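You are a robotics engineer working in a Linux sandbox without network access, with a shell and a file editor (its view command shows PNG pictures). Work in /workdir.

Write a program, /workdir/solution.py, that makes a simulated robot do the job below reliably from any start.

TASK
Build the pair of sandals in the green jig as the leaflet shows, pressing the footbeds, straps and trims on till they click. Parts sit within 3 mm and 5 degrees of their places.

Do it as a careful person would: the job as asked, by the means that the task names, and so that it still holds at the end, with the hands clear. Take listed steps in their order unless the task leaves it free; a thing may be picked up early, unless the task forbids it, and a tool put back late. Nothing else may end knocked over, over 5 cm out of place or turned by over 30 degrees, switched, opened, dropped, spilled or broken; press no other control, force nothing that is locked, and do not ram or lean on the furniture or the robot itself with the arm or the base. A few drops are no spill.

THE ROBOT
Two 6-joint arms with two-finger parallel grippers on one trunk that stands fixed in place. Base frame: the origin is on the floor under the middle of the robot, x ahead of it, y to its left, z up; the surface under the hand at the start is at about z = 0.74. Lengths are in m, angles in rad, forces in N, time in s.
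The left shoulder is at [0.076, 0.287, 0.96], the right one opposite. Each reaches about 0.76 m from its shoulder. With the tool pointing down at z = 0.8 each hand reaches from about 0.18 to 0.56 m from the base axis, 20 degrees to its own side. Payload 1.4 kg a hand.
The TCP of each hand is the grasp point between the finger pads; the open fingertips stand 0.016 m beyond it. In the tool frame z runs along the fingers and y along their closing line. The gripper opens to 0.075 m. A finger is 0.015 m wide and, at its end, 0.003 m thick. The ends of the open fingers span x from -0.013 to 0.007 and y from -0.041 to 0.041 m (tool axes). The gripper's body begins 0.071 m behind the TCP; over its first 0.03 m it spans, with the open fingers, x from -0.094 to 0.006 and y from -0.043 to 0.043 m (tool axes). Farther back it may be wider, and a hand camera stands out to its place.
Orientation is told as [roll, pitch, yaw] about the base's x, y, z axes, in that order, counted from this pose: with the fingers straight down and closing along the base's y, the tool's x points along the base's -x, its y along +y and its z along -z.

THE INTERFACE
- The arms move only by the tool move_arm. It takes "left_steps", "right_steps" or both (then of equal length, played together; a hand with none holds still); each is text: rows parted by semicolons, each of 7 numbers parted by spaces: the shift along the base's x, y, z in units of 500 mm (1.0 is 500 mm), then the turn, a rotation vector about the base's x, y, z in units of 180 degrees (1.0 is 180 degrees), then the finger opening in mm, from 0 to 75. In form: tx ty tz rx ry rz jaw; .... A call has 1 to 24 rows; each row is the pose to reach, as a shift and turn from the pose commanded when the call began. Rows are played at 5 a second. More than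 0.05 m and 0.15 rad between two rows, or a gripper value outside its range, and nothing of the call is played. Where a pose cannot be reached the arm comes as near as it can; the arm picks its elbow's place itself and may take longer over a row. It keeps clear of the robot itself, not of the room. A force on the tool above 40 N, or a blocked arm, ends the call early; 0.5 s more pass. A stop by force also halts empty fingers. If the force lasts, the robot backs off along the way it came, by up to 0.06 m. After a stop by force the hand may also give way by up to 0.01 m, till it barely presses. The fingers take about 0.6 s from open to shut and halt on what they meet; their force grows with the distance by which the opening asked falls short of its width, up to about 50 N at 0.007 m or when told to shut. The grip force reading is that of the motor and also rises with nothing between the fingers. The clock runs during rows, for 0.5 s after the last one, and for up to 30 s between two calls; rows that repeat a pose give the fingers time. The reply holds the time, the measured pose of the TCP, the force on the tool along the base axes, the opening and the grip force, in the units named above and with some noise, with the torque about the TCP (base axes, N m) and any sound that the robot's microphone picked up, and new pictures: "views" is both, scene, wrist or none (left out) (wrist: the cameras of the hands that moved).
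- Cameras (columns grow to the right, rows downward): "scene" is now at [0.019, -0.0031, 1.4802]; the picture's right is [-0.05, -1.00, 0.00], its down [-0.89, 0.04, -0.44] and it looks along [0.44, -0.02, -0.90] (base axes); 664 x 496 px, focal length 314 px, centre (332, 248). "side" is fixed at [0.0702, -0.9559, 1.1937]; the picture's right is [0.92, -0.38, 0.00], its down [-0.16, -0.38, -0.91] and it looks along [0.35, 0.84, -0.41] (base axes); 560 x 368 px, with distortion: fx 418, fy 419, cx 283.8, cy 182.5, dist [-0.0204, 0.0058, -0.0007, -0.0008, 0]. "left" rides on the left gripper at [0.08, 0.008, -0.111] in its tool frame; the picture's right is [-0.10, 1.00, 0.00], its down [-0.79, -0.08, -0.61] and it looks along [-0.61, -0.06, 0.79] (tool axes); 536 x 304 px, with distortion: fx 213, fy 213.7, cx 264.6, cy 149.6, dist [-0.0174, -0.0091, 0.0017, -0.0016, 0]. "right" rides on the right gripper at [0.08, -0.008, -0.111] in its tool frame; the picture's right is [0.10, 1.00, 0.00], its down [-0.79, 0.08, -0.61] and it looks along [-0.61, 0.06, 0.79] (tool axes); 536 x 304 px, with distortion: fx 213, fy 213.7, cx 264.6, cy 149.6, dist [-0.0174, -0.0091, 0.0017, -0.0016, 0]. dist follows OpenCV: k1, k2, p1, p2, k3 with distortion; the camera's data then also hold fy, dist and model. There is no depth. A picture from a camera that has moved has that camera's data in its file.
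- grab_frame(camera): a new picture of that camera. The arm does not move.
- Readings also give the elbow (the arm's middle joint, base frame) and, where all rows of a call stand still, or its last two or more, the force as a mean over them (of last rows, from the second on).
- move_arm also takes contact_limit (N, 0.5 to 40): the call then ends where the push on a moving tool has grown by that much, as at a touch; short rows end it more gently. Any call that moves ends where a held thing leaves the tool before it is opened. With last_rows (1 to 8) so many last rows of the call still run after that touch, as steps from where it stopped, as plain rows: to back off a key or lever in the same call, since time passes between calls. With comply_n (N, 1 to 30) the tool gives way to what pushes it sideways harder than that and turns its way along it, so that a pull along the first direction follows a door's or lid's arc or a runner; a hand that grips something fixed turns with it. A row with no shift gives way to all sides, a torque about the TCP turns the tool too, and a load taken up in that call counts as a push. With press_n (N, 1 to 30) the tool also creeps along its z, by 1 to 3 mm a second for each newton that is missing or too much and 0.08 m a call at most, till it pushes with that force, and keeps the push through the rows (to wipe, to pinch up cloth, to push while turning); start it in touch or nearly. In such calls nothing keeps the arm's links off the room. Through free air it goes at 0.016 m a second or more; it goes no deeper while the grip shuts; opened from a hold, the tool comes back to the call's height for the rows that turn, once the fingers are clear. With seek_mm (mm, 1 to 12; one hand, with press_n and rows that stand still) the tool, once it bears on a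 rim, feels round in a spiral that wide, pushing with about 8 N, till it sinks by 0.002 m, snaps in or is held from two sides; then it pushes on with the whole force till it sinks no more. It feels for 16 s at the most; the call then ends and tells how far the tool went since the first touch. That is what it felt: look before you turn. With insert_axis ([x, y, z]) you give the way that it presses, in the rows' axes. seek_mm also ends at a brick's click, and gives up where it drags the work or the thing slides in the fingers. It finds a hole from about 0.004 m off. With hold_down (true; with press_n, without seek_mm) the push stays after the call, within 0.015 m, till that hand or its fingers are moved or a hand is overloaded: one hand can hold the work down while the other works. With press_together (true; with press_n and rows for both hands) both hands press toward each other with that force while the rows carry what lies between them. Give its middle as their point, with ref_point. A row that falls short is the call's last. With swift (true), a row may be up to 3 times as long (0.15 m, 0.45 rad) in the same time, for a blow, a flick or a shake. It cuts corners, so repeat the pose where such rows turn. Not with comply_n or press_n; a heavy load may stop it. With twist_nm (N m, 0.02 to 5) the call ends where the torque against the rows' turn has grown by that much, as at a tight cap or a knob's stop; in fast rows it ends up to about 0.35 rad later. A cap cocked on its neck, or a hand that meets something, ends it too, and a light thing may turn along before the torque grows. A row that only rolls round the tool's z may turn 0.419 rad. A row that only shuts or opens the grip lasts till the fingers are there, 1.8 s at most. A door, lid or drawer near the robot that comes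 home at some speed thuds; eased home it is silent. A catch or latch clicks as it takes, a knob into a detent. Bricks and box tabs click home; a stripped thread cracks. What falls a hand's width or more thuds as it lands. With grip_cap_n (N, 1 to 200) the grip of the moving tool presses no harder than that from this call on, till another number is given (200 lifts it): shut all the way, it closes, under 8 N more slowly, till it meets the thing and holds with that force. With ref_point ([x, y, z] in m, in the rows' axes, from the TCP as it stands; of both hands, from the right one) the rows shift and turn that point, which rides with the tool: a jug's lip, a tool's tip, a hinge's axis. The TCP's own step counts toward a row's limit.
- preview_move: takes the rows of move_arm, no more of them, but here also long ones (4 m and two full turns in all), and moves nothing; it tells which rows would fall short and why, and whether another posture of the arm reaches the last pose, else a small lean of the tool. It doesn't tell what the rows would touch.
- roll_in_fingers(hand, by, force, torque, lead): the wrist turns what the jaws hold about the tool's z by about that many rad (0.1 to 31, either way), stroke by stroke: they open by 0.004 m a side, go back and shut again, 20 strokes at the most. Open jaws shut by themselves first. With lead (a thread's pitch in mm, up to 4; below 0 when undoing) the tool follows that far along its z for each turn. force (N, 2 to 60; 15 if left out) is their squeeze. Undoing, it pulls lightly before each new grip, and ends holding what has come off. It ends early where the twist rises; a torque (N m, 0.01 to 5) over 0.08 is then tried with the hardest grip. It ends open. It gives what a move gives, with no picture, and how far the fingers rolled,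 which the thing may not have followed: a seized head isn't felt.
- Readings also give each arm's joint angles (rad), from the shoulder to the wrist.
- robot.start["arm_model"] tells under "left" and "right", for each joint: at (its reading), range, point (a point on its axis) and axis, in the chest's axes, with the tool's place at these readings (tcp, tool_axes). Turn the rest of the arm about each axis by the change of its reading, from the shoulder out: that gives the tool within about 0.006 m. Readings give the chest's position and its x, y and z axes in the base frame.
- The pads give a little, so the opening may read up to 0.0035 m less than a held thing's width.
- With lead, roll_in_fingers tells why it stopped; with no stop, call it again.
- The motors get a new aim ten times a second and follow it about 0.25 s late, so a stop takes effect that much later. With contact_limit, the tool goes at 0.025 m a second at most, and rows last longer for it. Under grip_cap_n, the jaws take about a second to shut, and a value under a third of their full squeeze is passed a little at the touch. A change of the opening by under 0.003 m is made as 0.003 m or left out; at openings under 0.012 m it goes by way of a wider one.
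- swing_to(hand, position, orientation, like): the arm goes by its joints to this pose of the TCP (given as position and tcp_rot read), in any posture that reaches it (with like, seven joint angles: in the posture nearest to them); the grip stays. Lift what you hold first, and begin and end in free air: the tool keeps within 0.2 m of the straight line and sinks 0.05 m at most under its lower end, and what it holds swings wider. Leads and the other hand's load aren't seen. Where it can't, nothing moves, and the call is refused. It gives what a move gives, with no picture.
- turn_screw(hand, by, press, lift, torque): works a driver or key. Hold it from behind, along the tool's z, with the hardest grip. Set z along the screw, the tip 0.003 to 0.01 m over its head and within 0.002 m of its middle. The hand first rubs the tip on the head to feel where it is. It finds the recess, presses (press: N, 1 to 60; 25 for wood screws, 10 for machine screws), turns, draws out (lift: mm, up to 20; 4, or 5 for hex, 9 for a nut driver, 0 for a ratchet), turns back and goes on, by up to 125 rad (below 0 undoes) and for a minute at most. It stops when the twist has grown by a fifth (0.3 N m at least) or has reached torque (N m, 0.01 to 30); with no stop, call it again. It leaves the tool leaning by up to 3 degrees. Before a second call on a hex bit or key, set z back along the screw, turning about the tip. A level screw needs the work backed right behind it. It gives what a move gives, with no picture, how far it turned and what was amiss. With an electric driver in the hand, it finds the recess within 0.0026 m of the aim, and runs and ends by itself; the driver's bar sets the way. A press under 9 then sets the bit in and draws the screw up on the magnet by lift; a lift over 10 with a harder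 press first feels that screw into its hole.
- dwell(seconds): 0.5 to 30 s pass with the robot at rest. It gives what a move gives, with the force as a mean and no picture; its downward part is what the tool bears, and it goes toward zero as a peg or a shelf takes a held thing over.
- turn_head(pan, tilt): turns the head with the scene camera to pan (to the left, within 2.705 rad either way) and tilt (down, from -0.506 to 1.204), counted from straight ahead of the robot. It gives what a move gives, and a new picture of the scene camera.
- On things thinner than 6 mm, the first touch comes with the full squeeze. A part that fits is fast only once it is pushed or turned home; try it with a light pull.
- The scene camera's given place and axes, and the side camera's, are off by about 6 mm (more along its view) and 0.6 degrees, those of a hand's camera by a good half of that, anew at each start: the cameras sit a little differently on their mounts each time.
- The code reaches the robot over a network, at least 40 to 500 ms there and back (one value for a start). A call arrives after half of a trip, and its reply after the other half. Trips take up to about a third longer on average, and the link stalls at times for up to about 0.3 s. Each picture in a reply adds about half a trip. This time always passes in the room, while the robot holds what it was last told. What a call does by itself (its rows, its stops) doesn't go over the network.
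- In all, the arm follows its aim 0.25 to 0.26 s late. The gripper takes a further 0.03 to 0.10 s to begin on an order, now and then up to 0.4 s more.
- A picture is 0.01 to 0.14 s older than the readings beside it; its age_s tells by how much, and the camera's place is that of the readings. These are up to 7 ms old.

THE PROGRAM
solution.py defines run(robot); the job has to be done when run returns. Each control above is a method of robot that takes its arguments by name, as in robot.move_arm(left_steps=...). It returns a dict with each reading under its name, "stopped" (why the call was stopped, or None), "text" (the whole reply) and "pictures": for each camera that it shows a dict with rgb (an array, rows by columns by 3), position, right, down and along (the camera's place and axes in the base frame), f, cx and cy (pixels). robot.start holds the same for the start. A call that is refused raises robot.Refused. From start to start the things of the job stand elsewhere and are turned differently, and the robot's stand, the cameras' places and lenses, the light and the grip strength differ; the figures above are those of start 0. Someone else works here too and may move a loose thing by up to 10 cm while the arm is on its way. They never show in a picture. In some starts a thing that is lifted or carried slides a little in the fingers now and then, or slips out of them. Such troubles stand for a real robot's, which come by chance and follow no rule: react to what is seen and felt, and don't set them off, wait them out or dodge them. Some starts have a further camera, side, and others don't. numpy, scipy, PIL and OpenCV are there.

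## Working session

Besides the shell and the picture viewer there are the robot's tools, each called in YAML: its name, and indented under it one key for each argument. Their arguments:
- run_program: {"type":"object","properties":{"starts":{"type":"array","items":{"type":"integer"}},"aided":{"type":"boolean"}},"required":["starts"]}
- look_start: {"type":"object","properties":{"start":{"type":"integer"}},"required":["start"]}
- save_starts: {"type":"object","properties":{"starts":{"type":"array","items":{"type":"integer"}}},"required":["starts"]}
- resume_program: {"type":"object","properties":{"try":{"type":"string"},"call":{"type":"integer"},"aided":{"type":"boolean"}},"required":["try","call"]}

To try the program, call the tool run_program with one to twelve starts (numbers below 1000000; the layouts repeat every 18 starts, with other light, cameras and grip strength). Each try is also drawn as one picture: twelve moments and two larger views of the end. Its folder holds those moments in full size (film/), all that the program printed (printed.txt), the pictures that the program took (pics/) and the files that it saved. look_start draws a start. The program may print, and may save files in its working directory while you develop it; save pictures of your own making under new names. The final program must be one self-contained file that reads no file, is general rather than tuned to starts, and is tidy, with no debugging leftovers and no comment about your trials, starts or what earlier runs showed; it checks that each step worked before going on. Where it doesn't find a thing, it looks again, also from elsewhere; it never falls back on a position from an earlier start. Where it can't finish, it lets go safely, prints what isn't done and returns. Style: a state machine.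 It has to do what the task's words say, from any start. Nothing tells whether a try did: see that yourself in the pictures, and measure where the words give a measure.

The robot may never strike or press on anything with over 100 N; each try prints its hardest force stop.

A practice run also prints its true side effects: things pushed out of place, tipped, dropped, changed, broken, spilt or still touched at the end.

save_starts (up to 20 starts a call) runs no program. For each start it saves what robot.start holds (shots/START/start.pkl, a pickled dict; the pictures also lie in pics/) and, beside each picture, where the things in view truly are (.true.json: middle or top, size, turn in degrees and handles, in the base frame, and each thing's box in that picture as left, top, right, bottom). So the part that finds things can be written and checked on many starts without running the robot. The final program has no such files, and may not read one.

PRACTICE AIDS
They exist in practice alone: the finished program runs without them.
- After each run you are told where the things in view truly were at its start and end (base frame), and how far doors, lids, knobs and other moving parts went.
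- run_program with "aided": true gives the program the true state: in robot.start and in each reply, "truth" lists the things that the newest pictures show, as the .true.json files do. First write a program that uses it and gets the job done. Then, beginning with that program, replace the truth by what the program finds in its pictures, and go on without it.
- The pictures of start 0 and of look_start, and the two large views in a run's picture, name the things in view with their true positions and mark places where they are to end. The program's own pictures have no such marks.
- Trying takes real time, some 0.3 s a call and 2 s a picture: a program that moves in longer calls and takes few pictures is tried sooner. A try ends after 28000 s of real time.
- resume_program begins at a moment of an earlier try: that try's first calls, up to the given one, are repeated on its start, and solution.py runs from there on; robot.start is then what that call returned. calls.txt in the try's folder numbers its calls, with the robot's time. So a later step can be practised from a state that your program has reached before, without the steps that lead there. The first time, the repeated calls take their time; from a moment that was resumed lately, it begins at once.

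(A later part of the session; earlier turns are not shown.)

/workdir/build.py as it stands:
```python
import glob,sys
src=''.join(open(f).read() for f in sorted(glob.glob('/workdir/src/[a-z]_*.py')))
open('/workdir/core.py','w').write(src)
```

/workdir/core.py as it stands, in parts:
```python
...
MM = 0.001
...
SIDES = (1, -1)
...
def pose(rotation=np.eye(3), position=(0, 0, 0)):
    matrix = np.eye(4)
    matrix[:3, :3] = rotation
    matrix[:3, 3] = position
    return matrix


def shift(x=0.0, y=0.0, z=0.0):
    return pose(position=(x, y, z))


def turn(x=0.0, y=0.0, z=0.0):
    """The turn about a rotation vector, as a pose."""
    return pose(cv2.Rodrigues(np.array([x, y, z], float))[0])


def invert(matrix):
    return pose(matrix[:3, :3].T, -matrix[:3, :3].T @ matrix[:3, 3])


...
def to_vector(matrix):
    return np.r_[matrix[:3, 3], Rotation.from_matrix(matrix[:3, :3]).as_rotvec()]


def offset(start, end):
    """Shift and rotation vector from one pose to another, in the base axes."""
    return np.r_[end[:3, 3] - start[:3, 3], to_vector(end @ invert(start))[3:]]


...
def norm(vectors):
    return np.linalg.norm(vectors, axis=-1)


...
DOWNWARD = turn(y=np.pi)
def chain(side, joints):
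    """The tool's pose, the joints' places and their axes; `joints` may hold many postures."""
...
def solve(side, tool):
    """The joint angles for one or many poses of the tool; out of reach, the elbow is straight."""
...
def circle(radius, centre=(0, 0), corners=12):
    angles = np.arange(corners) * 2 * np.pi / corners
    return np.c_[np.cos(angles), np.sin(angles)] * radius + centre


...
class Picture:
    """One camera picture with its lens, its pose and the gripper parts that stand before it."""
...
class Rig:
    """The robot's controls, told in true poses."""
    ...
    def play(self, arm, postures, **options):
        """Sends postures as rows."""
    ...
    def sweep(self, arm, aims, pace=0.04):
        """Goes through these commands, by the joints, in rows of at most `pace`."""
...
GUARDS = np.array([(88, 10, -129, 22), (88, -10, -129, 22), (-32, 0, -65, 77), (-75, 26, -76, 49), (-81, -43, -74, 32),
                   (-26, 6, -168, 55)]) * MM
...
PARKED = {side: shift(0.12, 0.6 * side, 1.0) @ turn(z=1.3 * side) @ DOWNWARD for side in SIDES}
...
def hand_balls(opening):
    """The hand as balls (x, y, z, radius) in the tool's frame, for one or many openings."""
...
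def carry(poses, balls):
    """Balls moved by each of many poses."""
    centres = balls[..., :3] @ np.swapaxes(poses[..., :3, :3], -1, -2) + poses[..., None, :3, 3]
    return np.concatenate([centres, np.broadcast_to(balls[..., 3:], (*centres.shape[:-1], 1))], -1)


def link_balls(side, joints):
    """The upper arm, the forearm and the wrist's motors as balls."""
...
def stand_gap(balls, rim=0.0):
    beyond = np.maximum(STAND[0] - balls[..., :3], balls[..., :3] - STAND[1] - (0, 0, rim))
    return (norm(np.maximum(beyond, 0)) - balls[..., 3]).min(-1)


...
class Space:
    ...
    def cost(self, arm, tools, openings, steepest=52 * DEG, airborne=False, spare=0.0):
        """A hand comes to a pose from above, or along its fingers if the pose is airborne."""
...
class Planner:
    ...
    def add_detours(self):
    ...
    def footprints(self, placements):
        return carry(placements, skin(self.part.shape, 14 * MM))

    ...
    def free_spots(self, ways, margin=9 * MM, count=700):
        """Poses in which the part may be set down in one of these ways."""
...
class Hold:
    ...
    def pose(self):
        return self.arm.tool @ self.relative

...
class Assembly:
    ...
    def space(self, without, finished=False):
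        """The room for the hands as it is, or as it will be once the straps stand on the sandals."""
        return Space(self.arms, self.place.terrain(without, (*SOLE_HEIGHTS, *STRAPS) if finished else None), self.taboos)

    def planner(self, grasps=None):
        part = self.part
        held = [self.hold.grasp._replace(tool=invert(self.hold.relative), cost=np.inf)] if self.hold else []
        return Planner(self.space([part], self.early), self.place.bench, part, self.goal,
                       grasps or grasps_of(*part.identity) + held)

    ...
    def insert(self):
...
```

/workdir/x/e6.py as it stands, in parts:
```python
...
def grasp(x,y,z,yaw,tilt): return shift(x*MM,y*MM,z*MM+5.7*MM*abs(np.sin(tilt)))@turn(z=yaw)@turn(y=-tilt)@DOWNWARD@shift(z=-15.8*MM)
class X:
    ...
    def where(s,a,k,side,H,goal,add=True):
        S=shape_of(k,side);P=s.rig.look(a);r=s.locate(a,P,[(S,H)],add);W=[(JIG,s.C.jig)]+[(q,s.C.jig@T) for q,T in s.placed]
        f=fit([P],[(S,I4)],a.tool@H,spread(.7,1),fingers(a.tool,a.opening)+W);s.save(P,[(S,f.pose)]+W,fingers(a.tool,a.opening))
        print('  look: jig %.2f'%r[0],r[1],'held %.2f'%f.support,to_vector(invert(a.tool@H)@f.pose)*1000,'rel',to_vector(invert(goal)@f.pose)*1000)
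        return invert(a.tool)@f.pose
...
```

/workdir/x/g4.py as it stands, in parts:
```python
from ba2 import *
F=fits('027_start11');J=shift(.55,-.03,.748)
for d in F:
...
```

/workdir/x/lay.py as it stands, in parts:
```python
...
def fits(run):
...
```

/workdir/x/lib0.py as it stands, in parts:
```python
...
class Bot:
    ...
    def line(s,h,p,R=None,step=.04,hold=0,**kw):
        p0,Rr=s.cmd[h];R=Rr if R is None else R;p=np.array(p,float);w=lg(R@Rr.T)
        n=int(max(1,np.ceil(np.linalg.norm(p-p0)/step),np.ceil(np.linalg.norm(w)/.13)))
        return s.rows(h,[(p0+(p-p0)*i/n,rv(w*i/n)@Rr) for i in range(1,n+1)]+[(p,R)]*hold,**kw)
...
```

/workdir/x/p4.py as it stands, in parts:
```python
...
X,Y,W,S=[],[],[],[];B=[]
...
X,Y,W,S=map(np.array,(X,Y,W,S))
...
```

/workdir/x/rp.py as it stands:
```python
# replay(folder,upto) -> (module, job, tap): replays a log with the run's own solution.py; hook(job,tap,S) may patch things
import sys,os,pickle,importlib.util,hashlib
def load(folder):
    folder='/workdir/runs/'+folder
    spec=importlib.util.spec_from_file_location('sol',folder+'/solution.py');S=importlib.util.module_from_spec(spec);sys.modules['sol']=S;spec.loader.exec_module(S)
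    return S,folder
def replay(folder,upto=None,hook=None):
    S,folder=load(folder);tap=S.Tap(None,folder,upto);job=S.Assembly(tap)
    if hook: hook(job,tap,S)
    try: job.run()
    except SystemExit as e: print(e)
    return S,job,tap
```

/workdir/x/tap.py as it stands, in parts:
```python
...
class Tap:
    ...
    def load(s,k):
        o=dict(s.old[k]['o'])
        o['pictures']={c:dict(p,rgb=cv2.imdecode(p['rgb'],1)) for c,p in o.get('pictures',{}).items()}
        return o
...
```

```bash
cd /workdir && cat > x/p5.py <<'E'
from p4 import *
from scipy.optimize import minimize
Xo,Yo=pickle.load(open('/workdir/v/self.pkl','rb'))
X=np.r_[X,Xo];Y=np.r_[Y,Yo].astype(bool);W=np.r_[W,np.full(len(Xo),50)]
g=stand_gap(carry(X,GUARDS));k=(g<.045);X,Y,W=X[k],Y[k],W[k];print(len(X),Y.sum())
HB=carry(X,hand_balls(W/1000))[:,:56]
def sd(p,P):
    g=np.stack([P[...,0]-p[0],abs(P[...,1])-p[1],np.maximum(p[2]-P[...,2],P[...,2]-p[3])],-1)
    return norm(np.maximum(g,0))+np.minimum(g.max(-1),0)-P[...,3]
def clear(p):
    f=sd(p,HB);return np.c_[f[:,np.r_[0:9,28:37]].min(1)-p[4],f[:,np.r_[9:22,37:50]].min(1)-p[5],f[:,np.r_[22:28,50:56]].min(1)-p[6],sd(p,carry(X,p[7:].reshape(-1,4)))]
def loss(p,p0,w):
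    d=-.001*np.log(np.exp(-clear(p)/.001).sum(1));m=np.where(Y,d,-d)/w;return (np.log1p(np.logaddexp(0,m))*np.where(Y,3,1)).sum()+((p-p0)**2).sum()/.02**2
p=p0=np.array([.18,.43,.815,.86,0,0,0, .088,.012,-.127,.018,.088,-.012,-.127,.018, -.03,.02,-.085,.035,-.03,-.02,-.085,.035,-.075,.025,-.085,.025,-.075,-.025,-.085,.025,-.035,0,-.16,.035])
for w in (.004,.0015): p=minimize(loss,p,args=(p0,w),options=dict(maxiter=30)).x
D=clear(p);d=D.min(1);print(p[:7]*1000,'\n',p[7:].reshape(-1,4)*1000,np.bincount(D.argmin(1)[Y]))
print('wrong',((d<0)&~Y).sum(),((d>0)&Y).sum(),'hit d pct',np.percentile(d[Y],[50,90,97,99,100])*1000,'free',np.percentile(d[~Y],[0,1,3,10])*1000)
pickle.dump(p,open('/workdir/v/standfit.pkl','wb'))
E
cd x; time OMP_NUM_THREADS=1 python3 p5.py
```

```text
8661 628
[170.4 428.8 806.1 857.2   3.6   3.5   7.9] 
 [[  78.3   13.1 -121.6   17. ]
 [  84.7  -24.3 -107.1   -6.9]
 [ -27.    20.1  -46.2   41.8]
 [  -8.9  -39.5  -46.6   18.8]
 [ -77.2   23.4  -86.3   22.9]
 [ -78.3  -36.5  -65.1   22.3]
 [ -28.4  -13.3 -143.1   33.2]] [159  11  60 158  12  72  71   1  79   5]
wrong 282 83 hit d pct [-4.8  0.9  6.4 11.9 41.7] free [-20.8  -3.2  -0.4   3.7]/workdir/x/p5.py:13: RuntimeWarning: divide by zero encountered in log
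  d=-.001*np.log(np.exp(-clear(p)/.001).sum(1));m=np.where(Y,d,-d)/w;return (np.log1p(np.logaddexp(0,m))*np.where(Y,3,1)).sum()+((p-p0)**2).sum()/.02**2
scipy/optimize/_numdiff.py:686: RuntimeWarning: invalid value encountered in subtract
  df = [f_eval - f0 for f_eval in f_evals]

real	2m45.501s
user	2m44.078s
sys	0m0.194s
```

```bash
cd /workdir && cat > x/p6.py <<'E'
from p4 import *
from scipy.optimize import least_squares
Xo,Yo=pickle.load(open('/workdir/v/self.pkl','rb'))
T=np.array([b[2] for b in B]);w=np.array([b[1] for b in B]);sB=np.array([b[0] for b in B])
# mirror nothing: both hands have the same body
F=X[Y==0];wF=W[Y==0];k=stand_gap(carry(F,GUARDS))<.03;F,wF=F[k][::2],wF[k][::2]
Fo=Xo[Yo==0];Fo=Fo[stand_gap(carry(Fo,GUARDS))<.03][::2];F=np.r_[F,Fo];wF=np.r_[wF,np.full(len(Fo),50)];H=Xo[Yo==1]
def sd(p,P):
    g=np.stack([P[...,0]-p[0],abs(P[...,1])-430,np.maximum(p[1]-P[...,2],P[...,2]-p[2])],-1)
    return norm(np.maximum(g,0))+np.minimum(g.max(-1),0)-P[...,3]
def clear(p,T,w):
    b=p[3:].reshape(-1,4);b=np.r_[b,b*(1,-1,1,1)];n=len(b)//2
    mv=np.zeros((2*n,4));mv[:NF,1]=.5;mv[n:n+NF,1]=-.5
    d=sd(p,carry(T,(b+w[:,None,None]*mv)*MM)*1000);return np.minimum(d[:,:n],d[:,n:])
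NF=3
def res(p):
    return np.r_[clear(p,T,w).min(1),np.minimum(clear(p,F,wF).min(1),0)*.7,np.maximum(clear(p,H,np.full(len(H),50)).min(1),0),(p-p0)/6]
p0=np.array([178,812,860, 0,2,12,5, -8,6,-25,14, -75,12,-60,14, 80,8,-118,16, -20,22,-70,26,-72,22,-85,26,-35,0,-150,38.])
p=least_squares(res,p0,loss='soft_l1',f_scale=2,diff_step=None,max_nfev=60).x
print(p[:3],'\n',p[3:].reshape(-1,4),np.bincount(clear(p,T,w).argmin(1)))
print('boundary',np.percentile(clear(p,T,w).min(1),[0,2,10,50,90,98,100]),'free',np.percentile(clear(p,F,wF).min(1),[0,1,5]),'old hits',np.percentile(clear(p,H,np.full(len(H),50)).min(1),[50,90,98]))
d=clear(p,T,w)
for i in np.argsort(-abs(d.min(1)))[:14]: print(sB[i],'%.0f'%d[i].min(),d[i].argmin(),T[i,:3,3]*1000,solve(sB[i],T[i]),w[i].round())
E
cd x; time OMP_NUM_THREADS=1 python3 p6.py
```

```text
[171.8 807.  872.6] 
 [[   1.5   10.4    0.3    4.6]
 [   1.2   10.8  -28.5    8. ]
 [ -84.4   24.2  -70.3    6.8]
 [  71.5   -0.  -133.5   15.9]
 [ -15.6   31.4  -61.1   24.7]
 [ -67.8   40.4  -72.1   16.7]
 [ -28.6   -2.2 -144.6   30. ]] [175  22  26  96  49  56]
boundary [-9.3 -4.4 -1.9  0.2  3.  13.  44. ] free [-8.6 -2.7  0.2] old hits [-4.5  0.2  2.4]
-1 44 0 [ 212.4 -256.2  910. ] [ 0.3 -0.3  0.8  1.   0.  -0. ] 34.0
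1 39 0 [226.8 223.2 881. ] [-0.4 -0.3  0.9  0.8 -0.   0. ] 29.0
-1 29 0 [ 199.6 -267.3  895. ] [ 0.2 -0.2  0.8  1.1  0.   0.1] 34.0
-1 27 0 [ 182.5 -250.   904. ] [ 0.4 -0.2  0.8  1.1 -0.  -0.1] 40.0
1 20 0 [189.6 268.3 896. ] [-0.3 -0.2  0.8  1.1  0.   0. ] 51.0
1 18 0 [181.5 250.5 895. ] [-0.3 -0.3  0.9  1.  -0.  -0.3] 48.0
-1 18 1 [ 199. -239.  838.] [ 0.3 -0.1  1.   0.7  0.   0.4] 24.0
1 16 0 [179.5 231.9 893. ] [-0.4 -0.3  0.8  1.  -0.  -0.3] 37.0
-1 14 0 [ 203.9 -291.   871. ] [ 0.1 -0.4  1.   0.8  0.  -0.3] 38.0
-1 12 0 [ 188.1 -286.7  885. ] [ 0.  -0.1  0.8  1.1  0.   0.1] 38.0
1 10 0 [206.3 249.4 867. ] [-0.4 -0.1  0.8  0.9  0.   0.1] 54.0
1 -9 3 [231.7 119.6 764. ] [-0.8  0.3  0.9  0.1 -0.1  0.2] 35.0
1 8 2 [263.1 -13.  794. ] [-1.   0.6  0.3  0.7 -0.2  1.3] 30.0
1 7 0 [191.1 283.3 879. ] [-0.2 -0.   0.8  1.1  0.   0.1] 40.0
real	0m6.298s
user	0m6.135s
sys	0m0.100s
```

```bash
cd /workdir && cat >> x/p6.py <<'E'
print('hand_balls')
def clear2(p,T,w):
    b=hand_balls(w*MM)*1000;b[:,-1]=(p[3],0,p[4],p[5]);b[:,-4:-1,3]=p[6]
    return sd(p,carry(T,b*MM)*1000)
def res2(p): return np.r_[clear2(p,T,w).min(1),np.minimum(clear2(p,F,wF).min(1),0)*.7,np.maximum(clear2(p,H,np.full(len(H),50)).min(1),0),(p-p0)/6]
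p0=np.array([178,812,861,85,-122,15,10.])
p=least_squares(res2,p0,loss='soft_l1',f_scale=2,max_nfev=30).x;print(p)
print('boundary',np.percentile(clear2(p,T,w).min(1),[0,2,10,50,90,98,100]),'free',np.percentile(clear2(p,F,wF).min(1),[0,1,5]),'old hits',np.percentile(clear2(p,H,np.full(len(H),50)).min(1),[50,90,98]))
cam=carry(T,np.array([[80,0,-120,0]])*MM);big=d.min(1)>9
for i in np.flatnonzero(big):
    L=link_balls(sB[i],solve(sB[i],T[i]))[:5];print(norm(L[:,:3]-cam[i,0,:3])*1000)
Xf=X[Y==0];Sf=S[Y==0];g=[]
for s in SIDES:
    t=Xf[Sf==s];g+=list(norm(link_balls(s,solve(s,t))[:,:5,:3]-carry(t,np.array([[80,0,-120,0]])*MM)[...,:3]).min(1))
print(np.percentile(g,[0,1,3,10])*1000)
E
cd x; OMP_NUM_THREADS=1 python3 p6.py | sed -n '/hand_balls/,$p'
```

```text
hand_balls
[ 179.4  831.   861.7   65.6 -122.1   15.7   10. ]
boundary [-11.3  -5.7  -2.8   0.5   5.9  12.6  40.5] free [-17.3  -5.7  -1.4] old hits [-4.8  0.2  2.8]
[ 98.4  79.8 108.2 160.2 219.7]
[ 96.3  82.6 113.4 165.6 224.7]
[ 91.5 113.3 161.1 218.3 279.3]
[ 98.   76.8 103.3 154.6 213.5]
[ 92.4  84.4 118.5 171.2 230. ]
[ 68.8  92.3 143.4 202.2 263.6]
[ 88.1 104.  149.3 205.4 265.5]
[ 91.3  84.2 119.1 172.2 231.2]
[ 88.8  92.8 134.  189.4 249.8]
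[ 94.7  86.  119.4 171.9 230.9]
[ 98.1  77.5 104.7 156.4 215.7]
[ 68.5  98.  109.9 132.7]
```

```bash
cd /workdir && cat > v/t11.py <<'E'
import sys;sys.path.insert(0,'/workdir/x')
import rp,numpy as np
def hook(job,tap,S):
    np.set_printoptions(precision=3,suppress=True,linewidth=200)
    pa=job.put_aside
    def p():
        h=job.hold;pl=job.planner();arm=h.arm
        print('pose',h.pose,'opening',arm.opening,'grasp',h.grasp.opening,'nominal',S.to_vector(h.relative@h.grasp.tool)*1000)
        balls=np.vstack([pl.footprints(h.pose),S.carry(h.pose@pl.tools[-1],S.hand_balls(pl.openings[-1]))])
        way=S.shift(*-h.pose[:2,3],.003-(balls[:,2]-balls[:,3]).min())@h.pose
        sp=pl.free_spots([way],.025);print(len(sp),way)
        c=pl.space.cost(arm,sp@pl.tools[-1],pl.openings[-1],2.1);print(np.isfinite(c).sum())
        print(pl.fits[arm.side][:,-1]);pl.add_detours();print([np.isfinite(c[:,-1]).sum() for c in pl.choices[arm.side]])
        raise SystemExit('done')
    job.put_aside=p
rp.replay('027_start11',840,hook)
E
time OMP_NUM_THREADS=1 python3 v/t11.py
```

```text
Setback: the outsole does not go into its place
Setback: the outsole does not sit in its place
Setback: the cork does not sit in its place
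Setback: the cork does not sit in its place
Setback: the cork does not sit in its place
Setback: the cork does not sit in its place
Setback: the cork does not sit in its place
Setback: the flower does not go into its place
pose [[ 0.968  0.003  0.251  0.606]
 [ 0.014  0.998 -0.066  0.022]
 [-0.25   0.068  0.966  0.824]
 [ 0.     0.     0.     1.   ]] opening 0.0255 grasp 0.042 nominal [ -2.88    0.901  -9.663  44.147 402.262 -63.279]
700 [[ 0.968  0.003  0.251  0.   ]
 [ 0.014  0.998 -0.066  0.   ]
 [-0.25   0.068  0.966  0.013]
 [ 0.     0.     0.     1.   ]]
0
[inf inf inf inf inf inf]
[np.int64(0), np.int64(0), np.int64(0)]
done
real	2m9.129s
user	2m7.567s
sys	0m1.412s
```

```bash
cd /workdir
cat > x/e12.py <<'E'
def run(robot):
    import pickle
    rig=Rig(robot);out=[]
    for s in (-1,1):
        a=rig.arms[s];b=rig.arms[-s]
        rig.sweep(b,[solve(-s,PARKED[-s])])
        for x,y,t in ((.42,.06,.3),(.56,.03,.6)):
            az=np.arctan2(y-.3,x-.06)*s
            T=shift(x,y*s,.87)@turn(y=-t)@DOWNWARD
            q0=solve(s,T);rig.sweep(a,[q0-.03,q0]);seq=[(a.aim.copy(),a.joints.copy())]
            for d,n in ((.0015,12),(-.0015,22),(.003,12),(-.003,12)):
                for k in range(n):
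                    rig.play(a,[a.aim+d]);seq.append((a.aim.copy(),a.joints.copy()))
            out.append((s,np.array(seq)))
    pickle.dump(out,open('st.pkl','wb'))
E
python3 build.py; cat core.py x/e12.py > solution.py; python3 -c "import solution"
```

```text
(no output)
```

run_program:
  starts: [11]
  aided: true

```text
start 11: the program ran to its end; ended at 271 s after 239 calls; force stops 0; side effects: none; picture: runs/029_start11/film.png
truly, at the start (base frame, m): left outsole middle [0.568, 0.175, 0.757], turned -90.0 degrees; left cork platform middle [0.55, -0.335, 0.75], turned -93.0 degrees; right outsole middle [0.551, -0.216, 0.757], turned -89.0 degrees; right cork platform middle [0.607, 0.286, 0.75], turned 93.0 degrees; left footbed middle [0.627, 0.485, 0.745], turned -155.0 degrees; toe strap middle [0.36, 0.439, 0.752], turned 168.0 degrees; leather flower middle [0.401, 0.08, 0.745], turned -70.0 degrees; instep strap middle [0.347, 0.219, 0.753], turned -87.0 degrees; dress buckle middle [0.41, 0.184, 0.744], turned -143.0 degrees; ankle strap middle [0.461, 0.419, 0.751], turned -57.0 degrees; dome stud middle [0.341, -0.144, 0.746], turned 134.0 degrees; right footbed middle [0.614, -0.498, 0.745], turned -94.0 degrees; toe strap middle [0.393, -0.24, 0.752], turned -87.0 degrees; leather flower middle [0.35, -0.046, 0.745], turned 105.0 degrees; instep strap middle [0.371, -0.365, 0.753], turned 18.0 degrees; dress buckle middle [0.343, 0.007, 0.744], turned 8.0 degrees
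truly, at the end (base frame, m): left outsole middle [0.568, 0.175, 0.757], turned -90.0 degrees; left cork platform middle [0.55, -0.335, 0.75], turned -93.0 degrees; right outsole middle [0.551, -0.216, 0.757], turned -89.0 degrees; right cork platform middle [0.607, 0.286, 0.75], turned 93.0 degrees; left footbed middle [0.627, 0.485, 0.745], turned -155.0 degrees; toe strap middle [0.36, 0.439, 0.752], turned 168.0 degrees; leather flower middle [0.401, 0.08, 0.745], turned -70.0 degrees; instep strap middle [0.347, 0.219, 0.753], turned -87.0 degrees; dress buckle middle [0.41, 0.184, 0.744], turned -143.0 degrees; ankle strap middle [0.461, 0.419, 0.751], turned -57.0 degrees; dome stud middle [0.341, -0.144, 0.746], turned 134.0 degrees; right footbed middle [0.614, -0.498, 0.745], turned -94.0 degrees; toe strap middle [0.393, -0.24, 0.752], turned -87.0 degrees; leather flower middle [0.35, -0.046, 0.745], turned 105.0 degrees; instep strap middle [0.371, -0.365, 0.753], turned 18.0 degrees; dress buckle middle [0.343, 0.007, 0.744], turned 8.0 degrees
```

```bash
cd /workdir && python3 -c "import matplotlib" ; cat > v/st.py <<'E'
import pickle,numpy as np,cv2
D=pickle.load(open('runs/029_start11/st.pkl','rb'))
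im=np.full((4*240,6*250,3),255,np.uint8)
for r,(s,S) in enumerate(D):
    a=(S[:,0]-S[0,0])*1000;q=(S[:,1]-S[0,0])*1000
    for j in range(6):
        P=lambda x,y:(int(j*250+110+x*4),int(r*240+130-y*4))
        cv2.line(im,P(-20,-20),P(25,25),(200,200,200))
        for k in range(len(a)):
            c=(0,0,220) if k<=12 else (200,0,0) if k<=34 else (0,150,0) if k<=46 else (0,0,0)
            cv2.circle(im,P(a[k,j],q[k,j]),2,c,-1)
            if k: cv2.line(im,P(a[k-1,j],q[k-1,j]),P(a[k,j],q[k,j]),c)
cv2.imwrite('v/a.png',im)
E
python3 v/st.py
```

```text
Traceback (most recent call last):
  File "<string>", line 1, in <module>
    import matplotlib
ModuleNotFoundError: No module named 'matplotlib'
```

View /workdir/v/a.png

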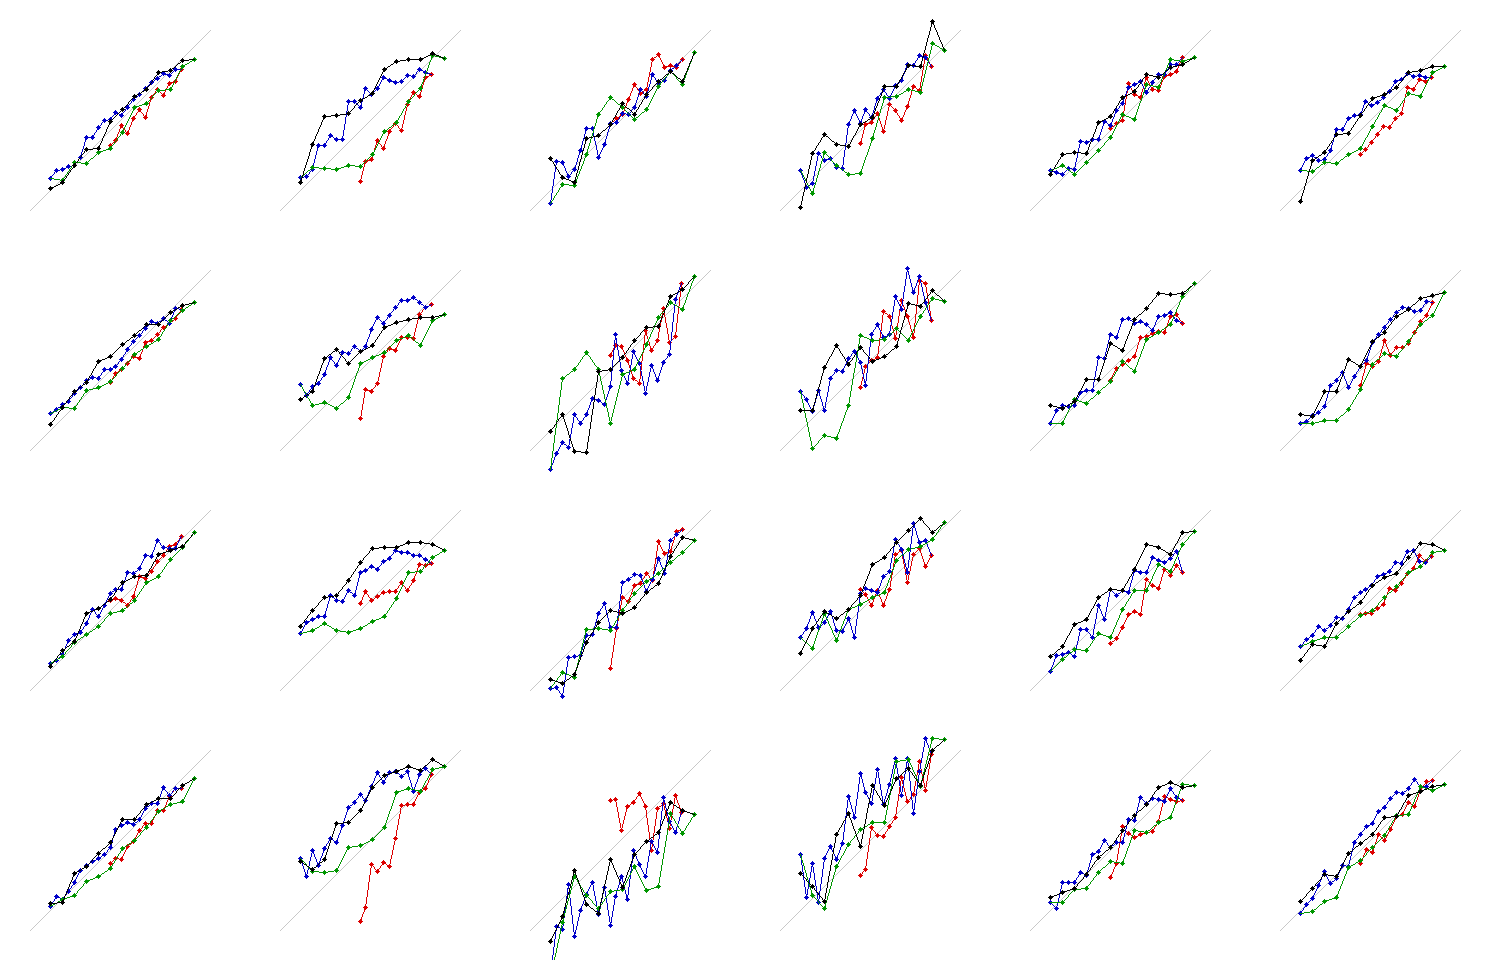

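```bash
cd /workdir && cat > v/st2.py <<'E'
import sys;sys.path.insert(0,'/workdir')
from core import *
import pickle
np.set_printoptions(precision=1,suppress=True,linewidth=200)
D=pickle.load(open('runs/029_start11/st.pkl','rb'))
for s,S in D[1:4:2]:
    A=chain(s,S[:,0])[0];Q=chain(s,S[:,1])[0]
    for k in range(0,36): print(k,offset(A[k],Q[k])*1000,'step',offset(Q[k-1],Q[k])*1000,(S[k,1]-S[k,0])*1000)
    print()
E
python3 v/st2.py
```

```text
0 [  2.   -1.6   5.8   2.4 -12.   -1.3] step [-8.   3.7 -4.6 -1.5 20.   7.8] [ -3.2 -12.1   3.7  -4.4  -2.6  -4. ]
1 [ 0.3 -1.6  2.   0.4 -2.5 -3. ] step [-2.9  0.6 -5.3 -2.4 14.  -0.7] [-2.4 -6.4  4.7 -0.6 -1.2  0.1]
2 [ 1.1 -1.7  3.7  0.8 -6.  -2. ] step [-0.5  0.5  0.2  0.   1.   2. ] [-2.9 -8.3  2.8 -0.7 -1.7 -2.1]
3 [  2.2  -1.1   5.2   2.9 -10.5  -1.9] step [-0.1  1.2 -0.   1.7  0.   1.1] [-2.9 -7.9 -2.  -1.3 -2.2 -2.5]
4 [ 1.2 -1.4  3.5 -0.1 -3.1 -5.1] step [-2.3  0.2 -3.1 -3.3 12.  -2.2] [-2.6 -2.7 -8.2  8.7 -2.7  1.4]
5 [ 2.6 -1.5  4.2  2.  -5.6 -1. ] step [ 0.1  0.5 -0.8  1.7  2.   5.1] [ -4.6  -2.1 -10.8   6.    0.7  -3.9]
6 [ 1.  -1.1  2.1 -0.  -4.1  0.4] step [-2.8  1.  -3.6 -2.5  6.   2.4] [-2.1 -4.2  0.8 -1.1 -0.7 -3.4]
7 [ 1.1 -1.9  2.7 -3.  -1.7  0.3] step [-1.2 -0.3 -0.9 -3.4  7.   0.8] [-3.2 -2.4 -5.7  6.9 -1.3 -4.9]
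8 [ 2.1 -1.4  3.6 -0.9 -7.2  0.4] step [-0.3  1.1 -0.5  1.7 -1.   1.1] [-3.  -4.  -4.6  1.5 -2.3 -5.4]
9 [ 2.3 -1.5  3.  -0.4 -9.7 -1.5] step [-1.1  0.4 -2.1 -0.   2.  -1. ] [-3.  -5.6  1.8 -5.3 -4.1 -4. ]
10 [ 1.4 -1.7  2.7 -1.8 -2.2 -1.5] step [-2.1  0.4 -1.7 -1.8 12.   0.9] [-3.3 -1.2 -8.   7.4 -1.5 -2.9]
11 [ 2.1 -1.7  2.9 -1.3 -4.7 -2.4] step [-0.6  0.5 -1.3 -0.   2.   0. ] [-3.7 -1.  -8.2  5.  -2.6 -2.9]
12 [ 1.7 -2.   0.3 -3.4 -6.3 -4.9] step [-1.7  0.2 -4.  -2.6  3.  -1.6] [-2.8 -1.7  3.7 -5.7 -6.5 -1. ]
13 [ 0.4 -1.2  0.3 -3.  -1.8 -3.4] step [-0.   0.3  1.4  0.9  0.   0.5] [-1.  -1.   1.   0.3 -4.2  0.5]
14 [ 1.6 -1.3  2.  -0.1 -1.2 -3.4] step [ 2.5 -0.6  3.2  3.4 -4.  -0.9] [ -3.3   1.8 -11.1   8.3  -0.7  -0.2]
15 [ 1.2  0.4  0.8  1.2 -0.7 -1.4] step [ 0.8  1.1  0.2  1.7 -4.   1.1] [ -0.7   4.7 -11.6   6.    0.2   1. ]
16 [ 0.2  0.3  0.9  0.7  3.9 -2.5] step [ 0.3 -0.6  1.6 -0.   0.  -2. ] [ -0.3   5.3 -14.7  13.3   1.3   3.3]
17 [ 0.2  1.3 -0.9  1.2  1.4 -3. ] step [ 1.3  0.4 -0.4  0.9 -7.  -1.5] [ 1.6  6.8 -9.3  4.6 -0.7  5.1]
18 [ 0.3  1.8  0.6  4.1  1.9 -1.9] step [ 1.4 -0.   3.   3.4 -4.   0.2] [  1.4   6.5 -15.    9.4   2.4   5.3]
19 [-0.1  1.8 -1.6  5.4  3.4 -0.8] step [ 0.8 -0.6 -0.7  1.7 -3.   0.1] [ 1.1  6.1 -5.9  1.3  4.6  5. ]
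20 [-1.3  1.3 -3.   3.3  7.9  0.1] step [ 0.1 -1.1  0.1 -1.7 -0.  -0.1] [ 1.2  5.7 -1.4  2.   5.5  4.5]
21 [-1.2  1.5 -2.9  4.5 10.5  1.2] step [ 1.4 -0.3  1.5  1.7 -2.   0.1] [ 0.7  8.7 -7.8  6.8  8.4  4.3]
22 [-1.7  0.8 -3.6  4.1 13.   1.2] step [ 0.7 -1.3  0.8  0.  -2.  -1. ] [-0.3  7.2 -3.1  6.   9.7  4. ]
23 [-1.3  0.2 -4.6  2.   8.5  2.1] step [ 1.7 -1.2  0.5 -1.7 -9.  -0.1] [-0.5  4.4  7.4 -5.4  6.7  0.8]
24 [-0.5  1.5 -1.5  5.8  6.   3.9] step [ 2.   0.7  4.6  4.2 -7.   0.8] [ 0.1  4.6 -4.2  1.9  8.9  0.8]
25 [-1.   1.3 -2.3 -0.4  7.5  4. ] step [ 0.7 -0.8  0.7 -5.8 -3.  -0.9] [ 1.7  7.3 -7.   6.2  4.3 -0.2]
26 [-1.4  0.8 -3.1 -0.8 10.   5.1] step [ 0.9 -1.1  0.7  0.  -2.   0. ] [ 0.8  7.2 -4.5  5.9  6.1 -1.4]
27 [-1.6  0.9 -4.3 -3.6  8.6 -0.6] step [ 1.  -0.5  0.3 -2.5 -6.  -6.7] [ 2.7  8.8 -2.5  4.1 -0.5  3.8]
28 [-1.5  1.6 -2.7 -1.5  7.1  1.1] step [ 1.3  0.1  3.1  2.4 -6.   0.7] [ 3.4  7.1 -5.1  5.8  0.9  3.3]
29 [-1.5  1.7 -4.4 -1.9  9.6  1.2] step [ 1.2 -0.6 -0.2 -0.  -2.  -1. ] [ 3.1 10.7 -5.9  5.4  1.9  3.5]
30 [-0.7  1.7 -3.6 -2.2  4.1  3.3] step [  2.   -0.6   2.4  -0.  -10.    1. ] [ 3.1  8.  -2.2 -1.1  0.2 -0. ]
31 [-0.4  1.7 -1.4 -1.   3.6  3.5] step [ 1.5 -0.6  3.7  1.6 -5.  -0.8] [ 2.6  7.1 -8.9  5.3  1.3 -0.2]
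32 [-0.7  2.5 -2.4  1.1  4.1  4.4] step [ 1.   0.1  0.5  2.4 -4.  -0.2] [ 3.3  7.8 -6.2  1.6  3.1  0.7]
33 [-1.3  2.3 -2.  -0.1  6.6  4.9] step [ 0.5 -0.8  1.9 -0.8 -2.  -0.6] [ 3.6  7.  -7.3  6.2  3.5  0.7]
34 [-1.7  2.  -3.8 -3.6 10.2  3.6] step [ 0.8 -0.9 -0.2 -3.2 -1.  -2.4] [  4.1  11.3 -10.    9.7   1.5   1.6]
35 [-1.5  0.7 -4.4 -4.6  4.1  3.2] step [-2.1 -0.1 -3.7 -1.6  3.   1.8] [ 2.7  3.2  9.8 -7.5 -1.3 -1.5]

0 [ -1.5  -2.8   6.  -13.2  -7.   -4.1] step [-3.  10.  -3.6 19.5 14.2  4.8] [ -3.4 -17.9  12.4  -6.4  -6.9  -3.4]
1 [ -1.3  -2.6   5.3 -10.1  -7.2  -5. ] step [-0.   1.7 -2.1  7.4  3.   0.1] [ -3.6 -15.8  11.1  -6.3  -4.9  -1.3]
2 [-1.6 -2.2  2.9 -1.1 -3.4 -1. ] step [-0.5  1.9 -3.8 13.2  7.   5. ] [-5.3 -6.7  1.8  2.5  2.8 -3.5]
3 [-1.4 -1.6  3.3 -2.9 -3.6 -3.3] step [-0.1  2.  -1.   2.5  3.  -1.3] [-3.7 -9.9  6.4 -0.8 -0.4 -0.7]
4 [-1.3 -2.5  3.1 -7.2 -3.8 -2.3] step [-0.1  0.6 -1.6  0.   3.   2. ] [-4.  -9.2  6.  -2.6 -2.8 -3.7]
5 [-1.2 -1.8  4.1 -7.3 -4.  -2.5] step [-0.1  2.2 -0.4  4.2  3.   0.8] [ -2.6 -11.6   6.7  -1.5  -3.6  -2.3]
6 [-0.7 -2.1  2.6 -6.5 -2.2 -4.1] step [ 0.2  1.2 -2.9  5.   5.  -0.7] [-2.4 -6.1  1.9 -0.9 -4.7 -0.7]
7 [-0.7 -3.4  2.4 -6.5  0.5 -5.3] step [-0.2  0.2 -1.6  4.3  5.9 -0.3] [ -4.    0.6 -10.5   7.5  -5.8  -1.7]
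8 [-0.5 -2.1  0.8 -4.9  0.2 -4.4] step [-0.1  2.8 -3.   5.9  2.9  1.8] [-2.2 -0.7 -1.7  0.  -4.8 -0.1]
9 [-0.4 -2.3  1.7 -3.3 -3.2 -1.6] step [-0.2  1.3 -0.4  5.9 -0.1  3.8] [-3.7 -2.1 -2.   0.5 -0.1 -2.5]
10 [ 0.2 -1.7  2.8 -3.2 -1.5 -2.8] step [ 0.3  2.1 -0.3  4.3  4.9 -0.3] [-1.7 -0.6 -9.5  7.2 -2.3 -0. ]
11 [ 0.4 -1.8  1.5 -5.7 -2.8 -3.6] step [ 0.   1.3 -2.7  1.7  2.   0.1] [-1.2 -1.  -2.9 -1.6 -4.3  0.5]
12 [-0.4 -2.6  1.7 -5.6  0.9 -4.9] step [-1.1  0.7 -1.1  4.4  6.9 -0.3] [-2.7  0.9 -8.6  5.8 -5.7 -0.5]
13 [-0.4 -1.1  0.9 -1.4  4.1 -2. ] step [ 0.3  0.   0.5  0.  -0.   2. ] [ -1.1   4.  -12.1  11.3  -3.3  -0.7]
14 [ 0.2 -1.   0.1  1.   0.4 -2.1] step [ 0.8 -1.3  0.6 -1.8 -7.  -1.1] [-1.5  3.9 -7.8  4.5  0.3  0.9]
15 [ 1.3  0.5 -0.3 -0.7 -2.2 -1.9] step [ 1.4  0.   1.  -6.  -5.9 -0.8] [ 2.2  1.2 -0.3 -4.4 -1.5  4. ]
16 [-0.1  0.  -0.8  5.3  5.  -2.9] step [-1.1 -2.   0.8  1.8  4.  -1.9] [ -0.4   7.7 -12.7  11.    0.6   3.3]
17 [ 1.   0.8 -1.7  5.2  1.3 -0.7] step [ 1.4 -0.7  0.5 -4.3 -6.9  1.3] [ 1.2  7.9 -8.4  3.1  2.4  3.6]
18 [ 0.4  1.5 -1.6  9.5  6.5 -1.7] step [-0.4 -0.8  1.5  0.   2.  -2. ] [  1.5  10.6 -15.6  13.9   2.7   5.4]
19 [ 0.1  1.3 -3.3 12.   5.8 -1.8] step [ 0.  -1.7 -0.3 -1.8 -4.  -1.1] [  0.1  11.8 -11.1   8.8   5.5   5.5]
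20 [-0.4  1.  -4.3  8.8  8.1 -2.8] step [-0.3 -1.8  0.4 -7.6 -0.9 -1.9] [ 0.4 10.9 -6.2  5.3  1.4  4.6]
21 [ 0.3  2.3 -3.7 12.2 10.3 -0.3] step [ 0.9 -0.2  2.  -0.9 -1.   1.5] [  2.4  14.9 -16.8  15.6   3.2   5.1]
22 [ 0.1  1.9 -4.5  7.3 10.6 -0.4] step [ 0.1 -1.8  0.6 -9.2 -2.9 -1. ] [ 3.1 12.8 -9.7  8.7 -1.1  3.6]
23 [ 0.5  2.4 -2.6  8.2  8.8  0.4] step [ 0.6 -1.   3.3 -3.4 -5.  -0.2] [  3.7  10.9 -13.2  12.8   0.5   4.3]
24 [-0.6  1.  -2.9 10.  12.  -2.3] step [-0.9 -2.9  1.1 -2.5  0.  -3.7] [  0.5  13.9 -18.8  19.2   0.6   3.8]
25 [-0.8  1.7 -5.4 12.6 11.1 -0.4] step [ 0.  -0.8 -1.1 -1.7 -4.   0.9] [ 0.4 13.4 -7.8  9.5  3.9  3.3]
26 [-1.   1.7 -4.4 10.3 13.3  3.2] step [-0.  -1.5  2.4 -6.6 -1.   2.5] [  0.9  13.7 -13.1  16.4   2.7  -1.1]
27 [-0.5  2.  -5.   9.6  9.5  2.8] step [ 0.7 -1.1  0.9 -5.  -7.  -1.4] [ 1.6 10.5 -3.7  6.1  3.4  0.6]
28 [ 0.4  1.1 -2.9  2.4  5.5  2.9] step [  1.1  -2.4   3.5 -11.5  -7.1  -0.9] [ 2.2  7.9 -5.2  3.6 -0.4 -1.1]
29 [ 0.   1.9 -3.9  6.8  8.7  3.9] step [-0.2 -0.7  0.5 -0.  -0.   0. ] [ 2.4 10.4 -7.6  8.3  1.8 -0.8]
30 [ 1.   0.4 -1.5  4.6  2.7 -1.6] step [ 1.1 -3.   3.8 -6.5 -9.1 -6.6] [  1.    9.4 -12.6   6.9   0.8   3.6]
31 [-0.1  0.7 -4.   5.7  3.8  0.2] step [-0.9 -1.1 -1.  -3.2 -2.   0.7] [ 0.2  6.6  1.8 -2.6  2.4  1.6]
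32 [-0.7  0.8 -4.5  9.2  8.9  1.7] step [-0.4 -1.4  0.9 -0.8  2.   0.4] [-0.5 11.8 -8.   8.6  3.8 -0.2]
33 [ 0.9  0.6 -2.   0.7  2.8  1.4] step [  1.7  -1.7   4.  -12.9  -9.2  -1.3] [ 2.   6.8 -5.7  1.6 -1.1 -0. ]
34 [ 0.8  0.5 -1.9  5.   5.9  2.5] step [ 0.  -1.6  1.6 -0.   0.  -0. ] [  0.9  12.8 -18.9  13.9   1.8  -0.8]
35 [ 0.4 -1.  -1.7 -2.1  1.7  1.5] step [-0.6  1.5 -2.8  1.6  2.   1.2] [-0.5  6.7 -6.   0.6 -1.2 -3.3]
```

```bash
cd /workdir && cat > v/st3.py <<'E'
import sys;sys.path.insert(0,'/workdir')
from core import *
import pickle
np.set_printoptions(precision=2,suppress=True,linewidth=200)
L=pickle.load(open('runs/027_start11/log.pkl','rb'))
def P(o,h): return shift(*o[h+'_position'])@pose(Rotation.from_euler('xyz',o[h+'_tcp_rot']).as_matrix())
A=[];B=[];C=[]
for k in range(1,len(L)-2):
    e=L[k]
    if e['n']!='move_arm':continue
    h='left' if 'left_steps' in e['a'] else 'right'
    n=L[k+1]
    if n['n']=='move_arm' and h+'_steps' in n['a']:
        rows=np.array([r.split() for r in n['a'][h+'_steps'].split(';')],float)
        if abs(rows[:,:6]).max()<1e-6 and n['a'].get('grip_cap_n')==200 and rows[0,6]==0: B.append(offset(P(e['o'],h),P(n['o'],h))*1000)
    if n['n']=='grab_frame' and n['a']['camera']==h:
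        p=n['o']['pictures'][h];p=Picture(dict(p,rgb=np.zeros((2,2,3))))
        C.append((h,invert(P(e['o'],h))@p.pose,P(e['o'],h)))
print('same aim',len(B),np.median(abs(np.array(B)),0))
for h in ('left','right'):
    M=[c[1] for c in C if c[0]==h];d=np.array([to_vector(m@invert(M[0])) for m in M])*1000;d-=np.median(d,0);print(h,'settling',np.percentile(abs(d),[50,90],axis=0))
print(L[100]['o']['text'][:1500])
E
python3 v/st3.py
```

```text
same aim 35 [0.1  0.2  0.1  0.01 0.28 0.16]
left settling [[0.24 0.31 0.27 0.64 0.61 0.54]
 [0.86 0.86 0.7  1.85 1.48 1.81]]
right settling [[0.38 0.56 0.28 0.75 0.65 0.52]
 [1.5  1.61 0.68 1.67 1.69 1.89]]
clock: 247.9
left_position: [0.5983, 0.0291, 0.7936]
left_tcp_rot: [0.035, -0.668, -0.777]
left_contact_force: [0.2, -0.6, -1.5]
left_moment: [-0.03, -0.03, -0.01]
left_grip_width: 0.0073
left_finger_force: 40.5
left_joint angles: [0.438, 1.066, 0.0, 1.056, 0.368, 1.396, -0.269]
left_elbow: [0.288, 0.194, 1.0871]
right_position: [0.1288, -0.6071, 1.0103]
right_tcp_rot: [-0.005, -0.054, -1.311]
right_contact_force: [-0.1, -0.9, -0.2]
right_moment: [-0.03, 0.04, -0.02]
right_grip_width: 0.075
right_finger_force: 0.1
right_joint angles: [-1.344, 0.293, 0.0, 1.358, 1.435, 1.574, -0.033]
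right_elbow: [0.082, -0.3939, 1.2129]
left joints allow a turn about the tool's z of: [1.745, -2.269]
chest position: [-0.0002, 0.0001, 0.96]
chest axes: [[1.0, 0.0, 0.0], [0.0, 1.0, 0.0], [0.0, 0.0, 1.0]]
head pan, tilt: [0.0, 1.002]
```

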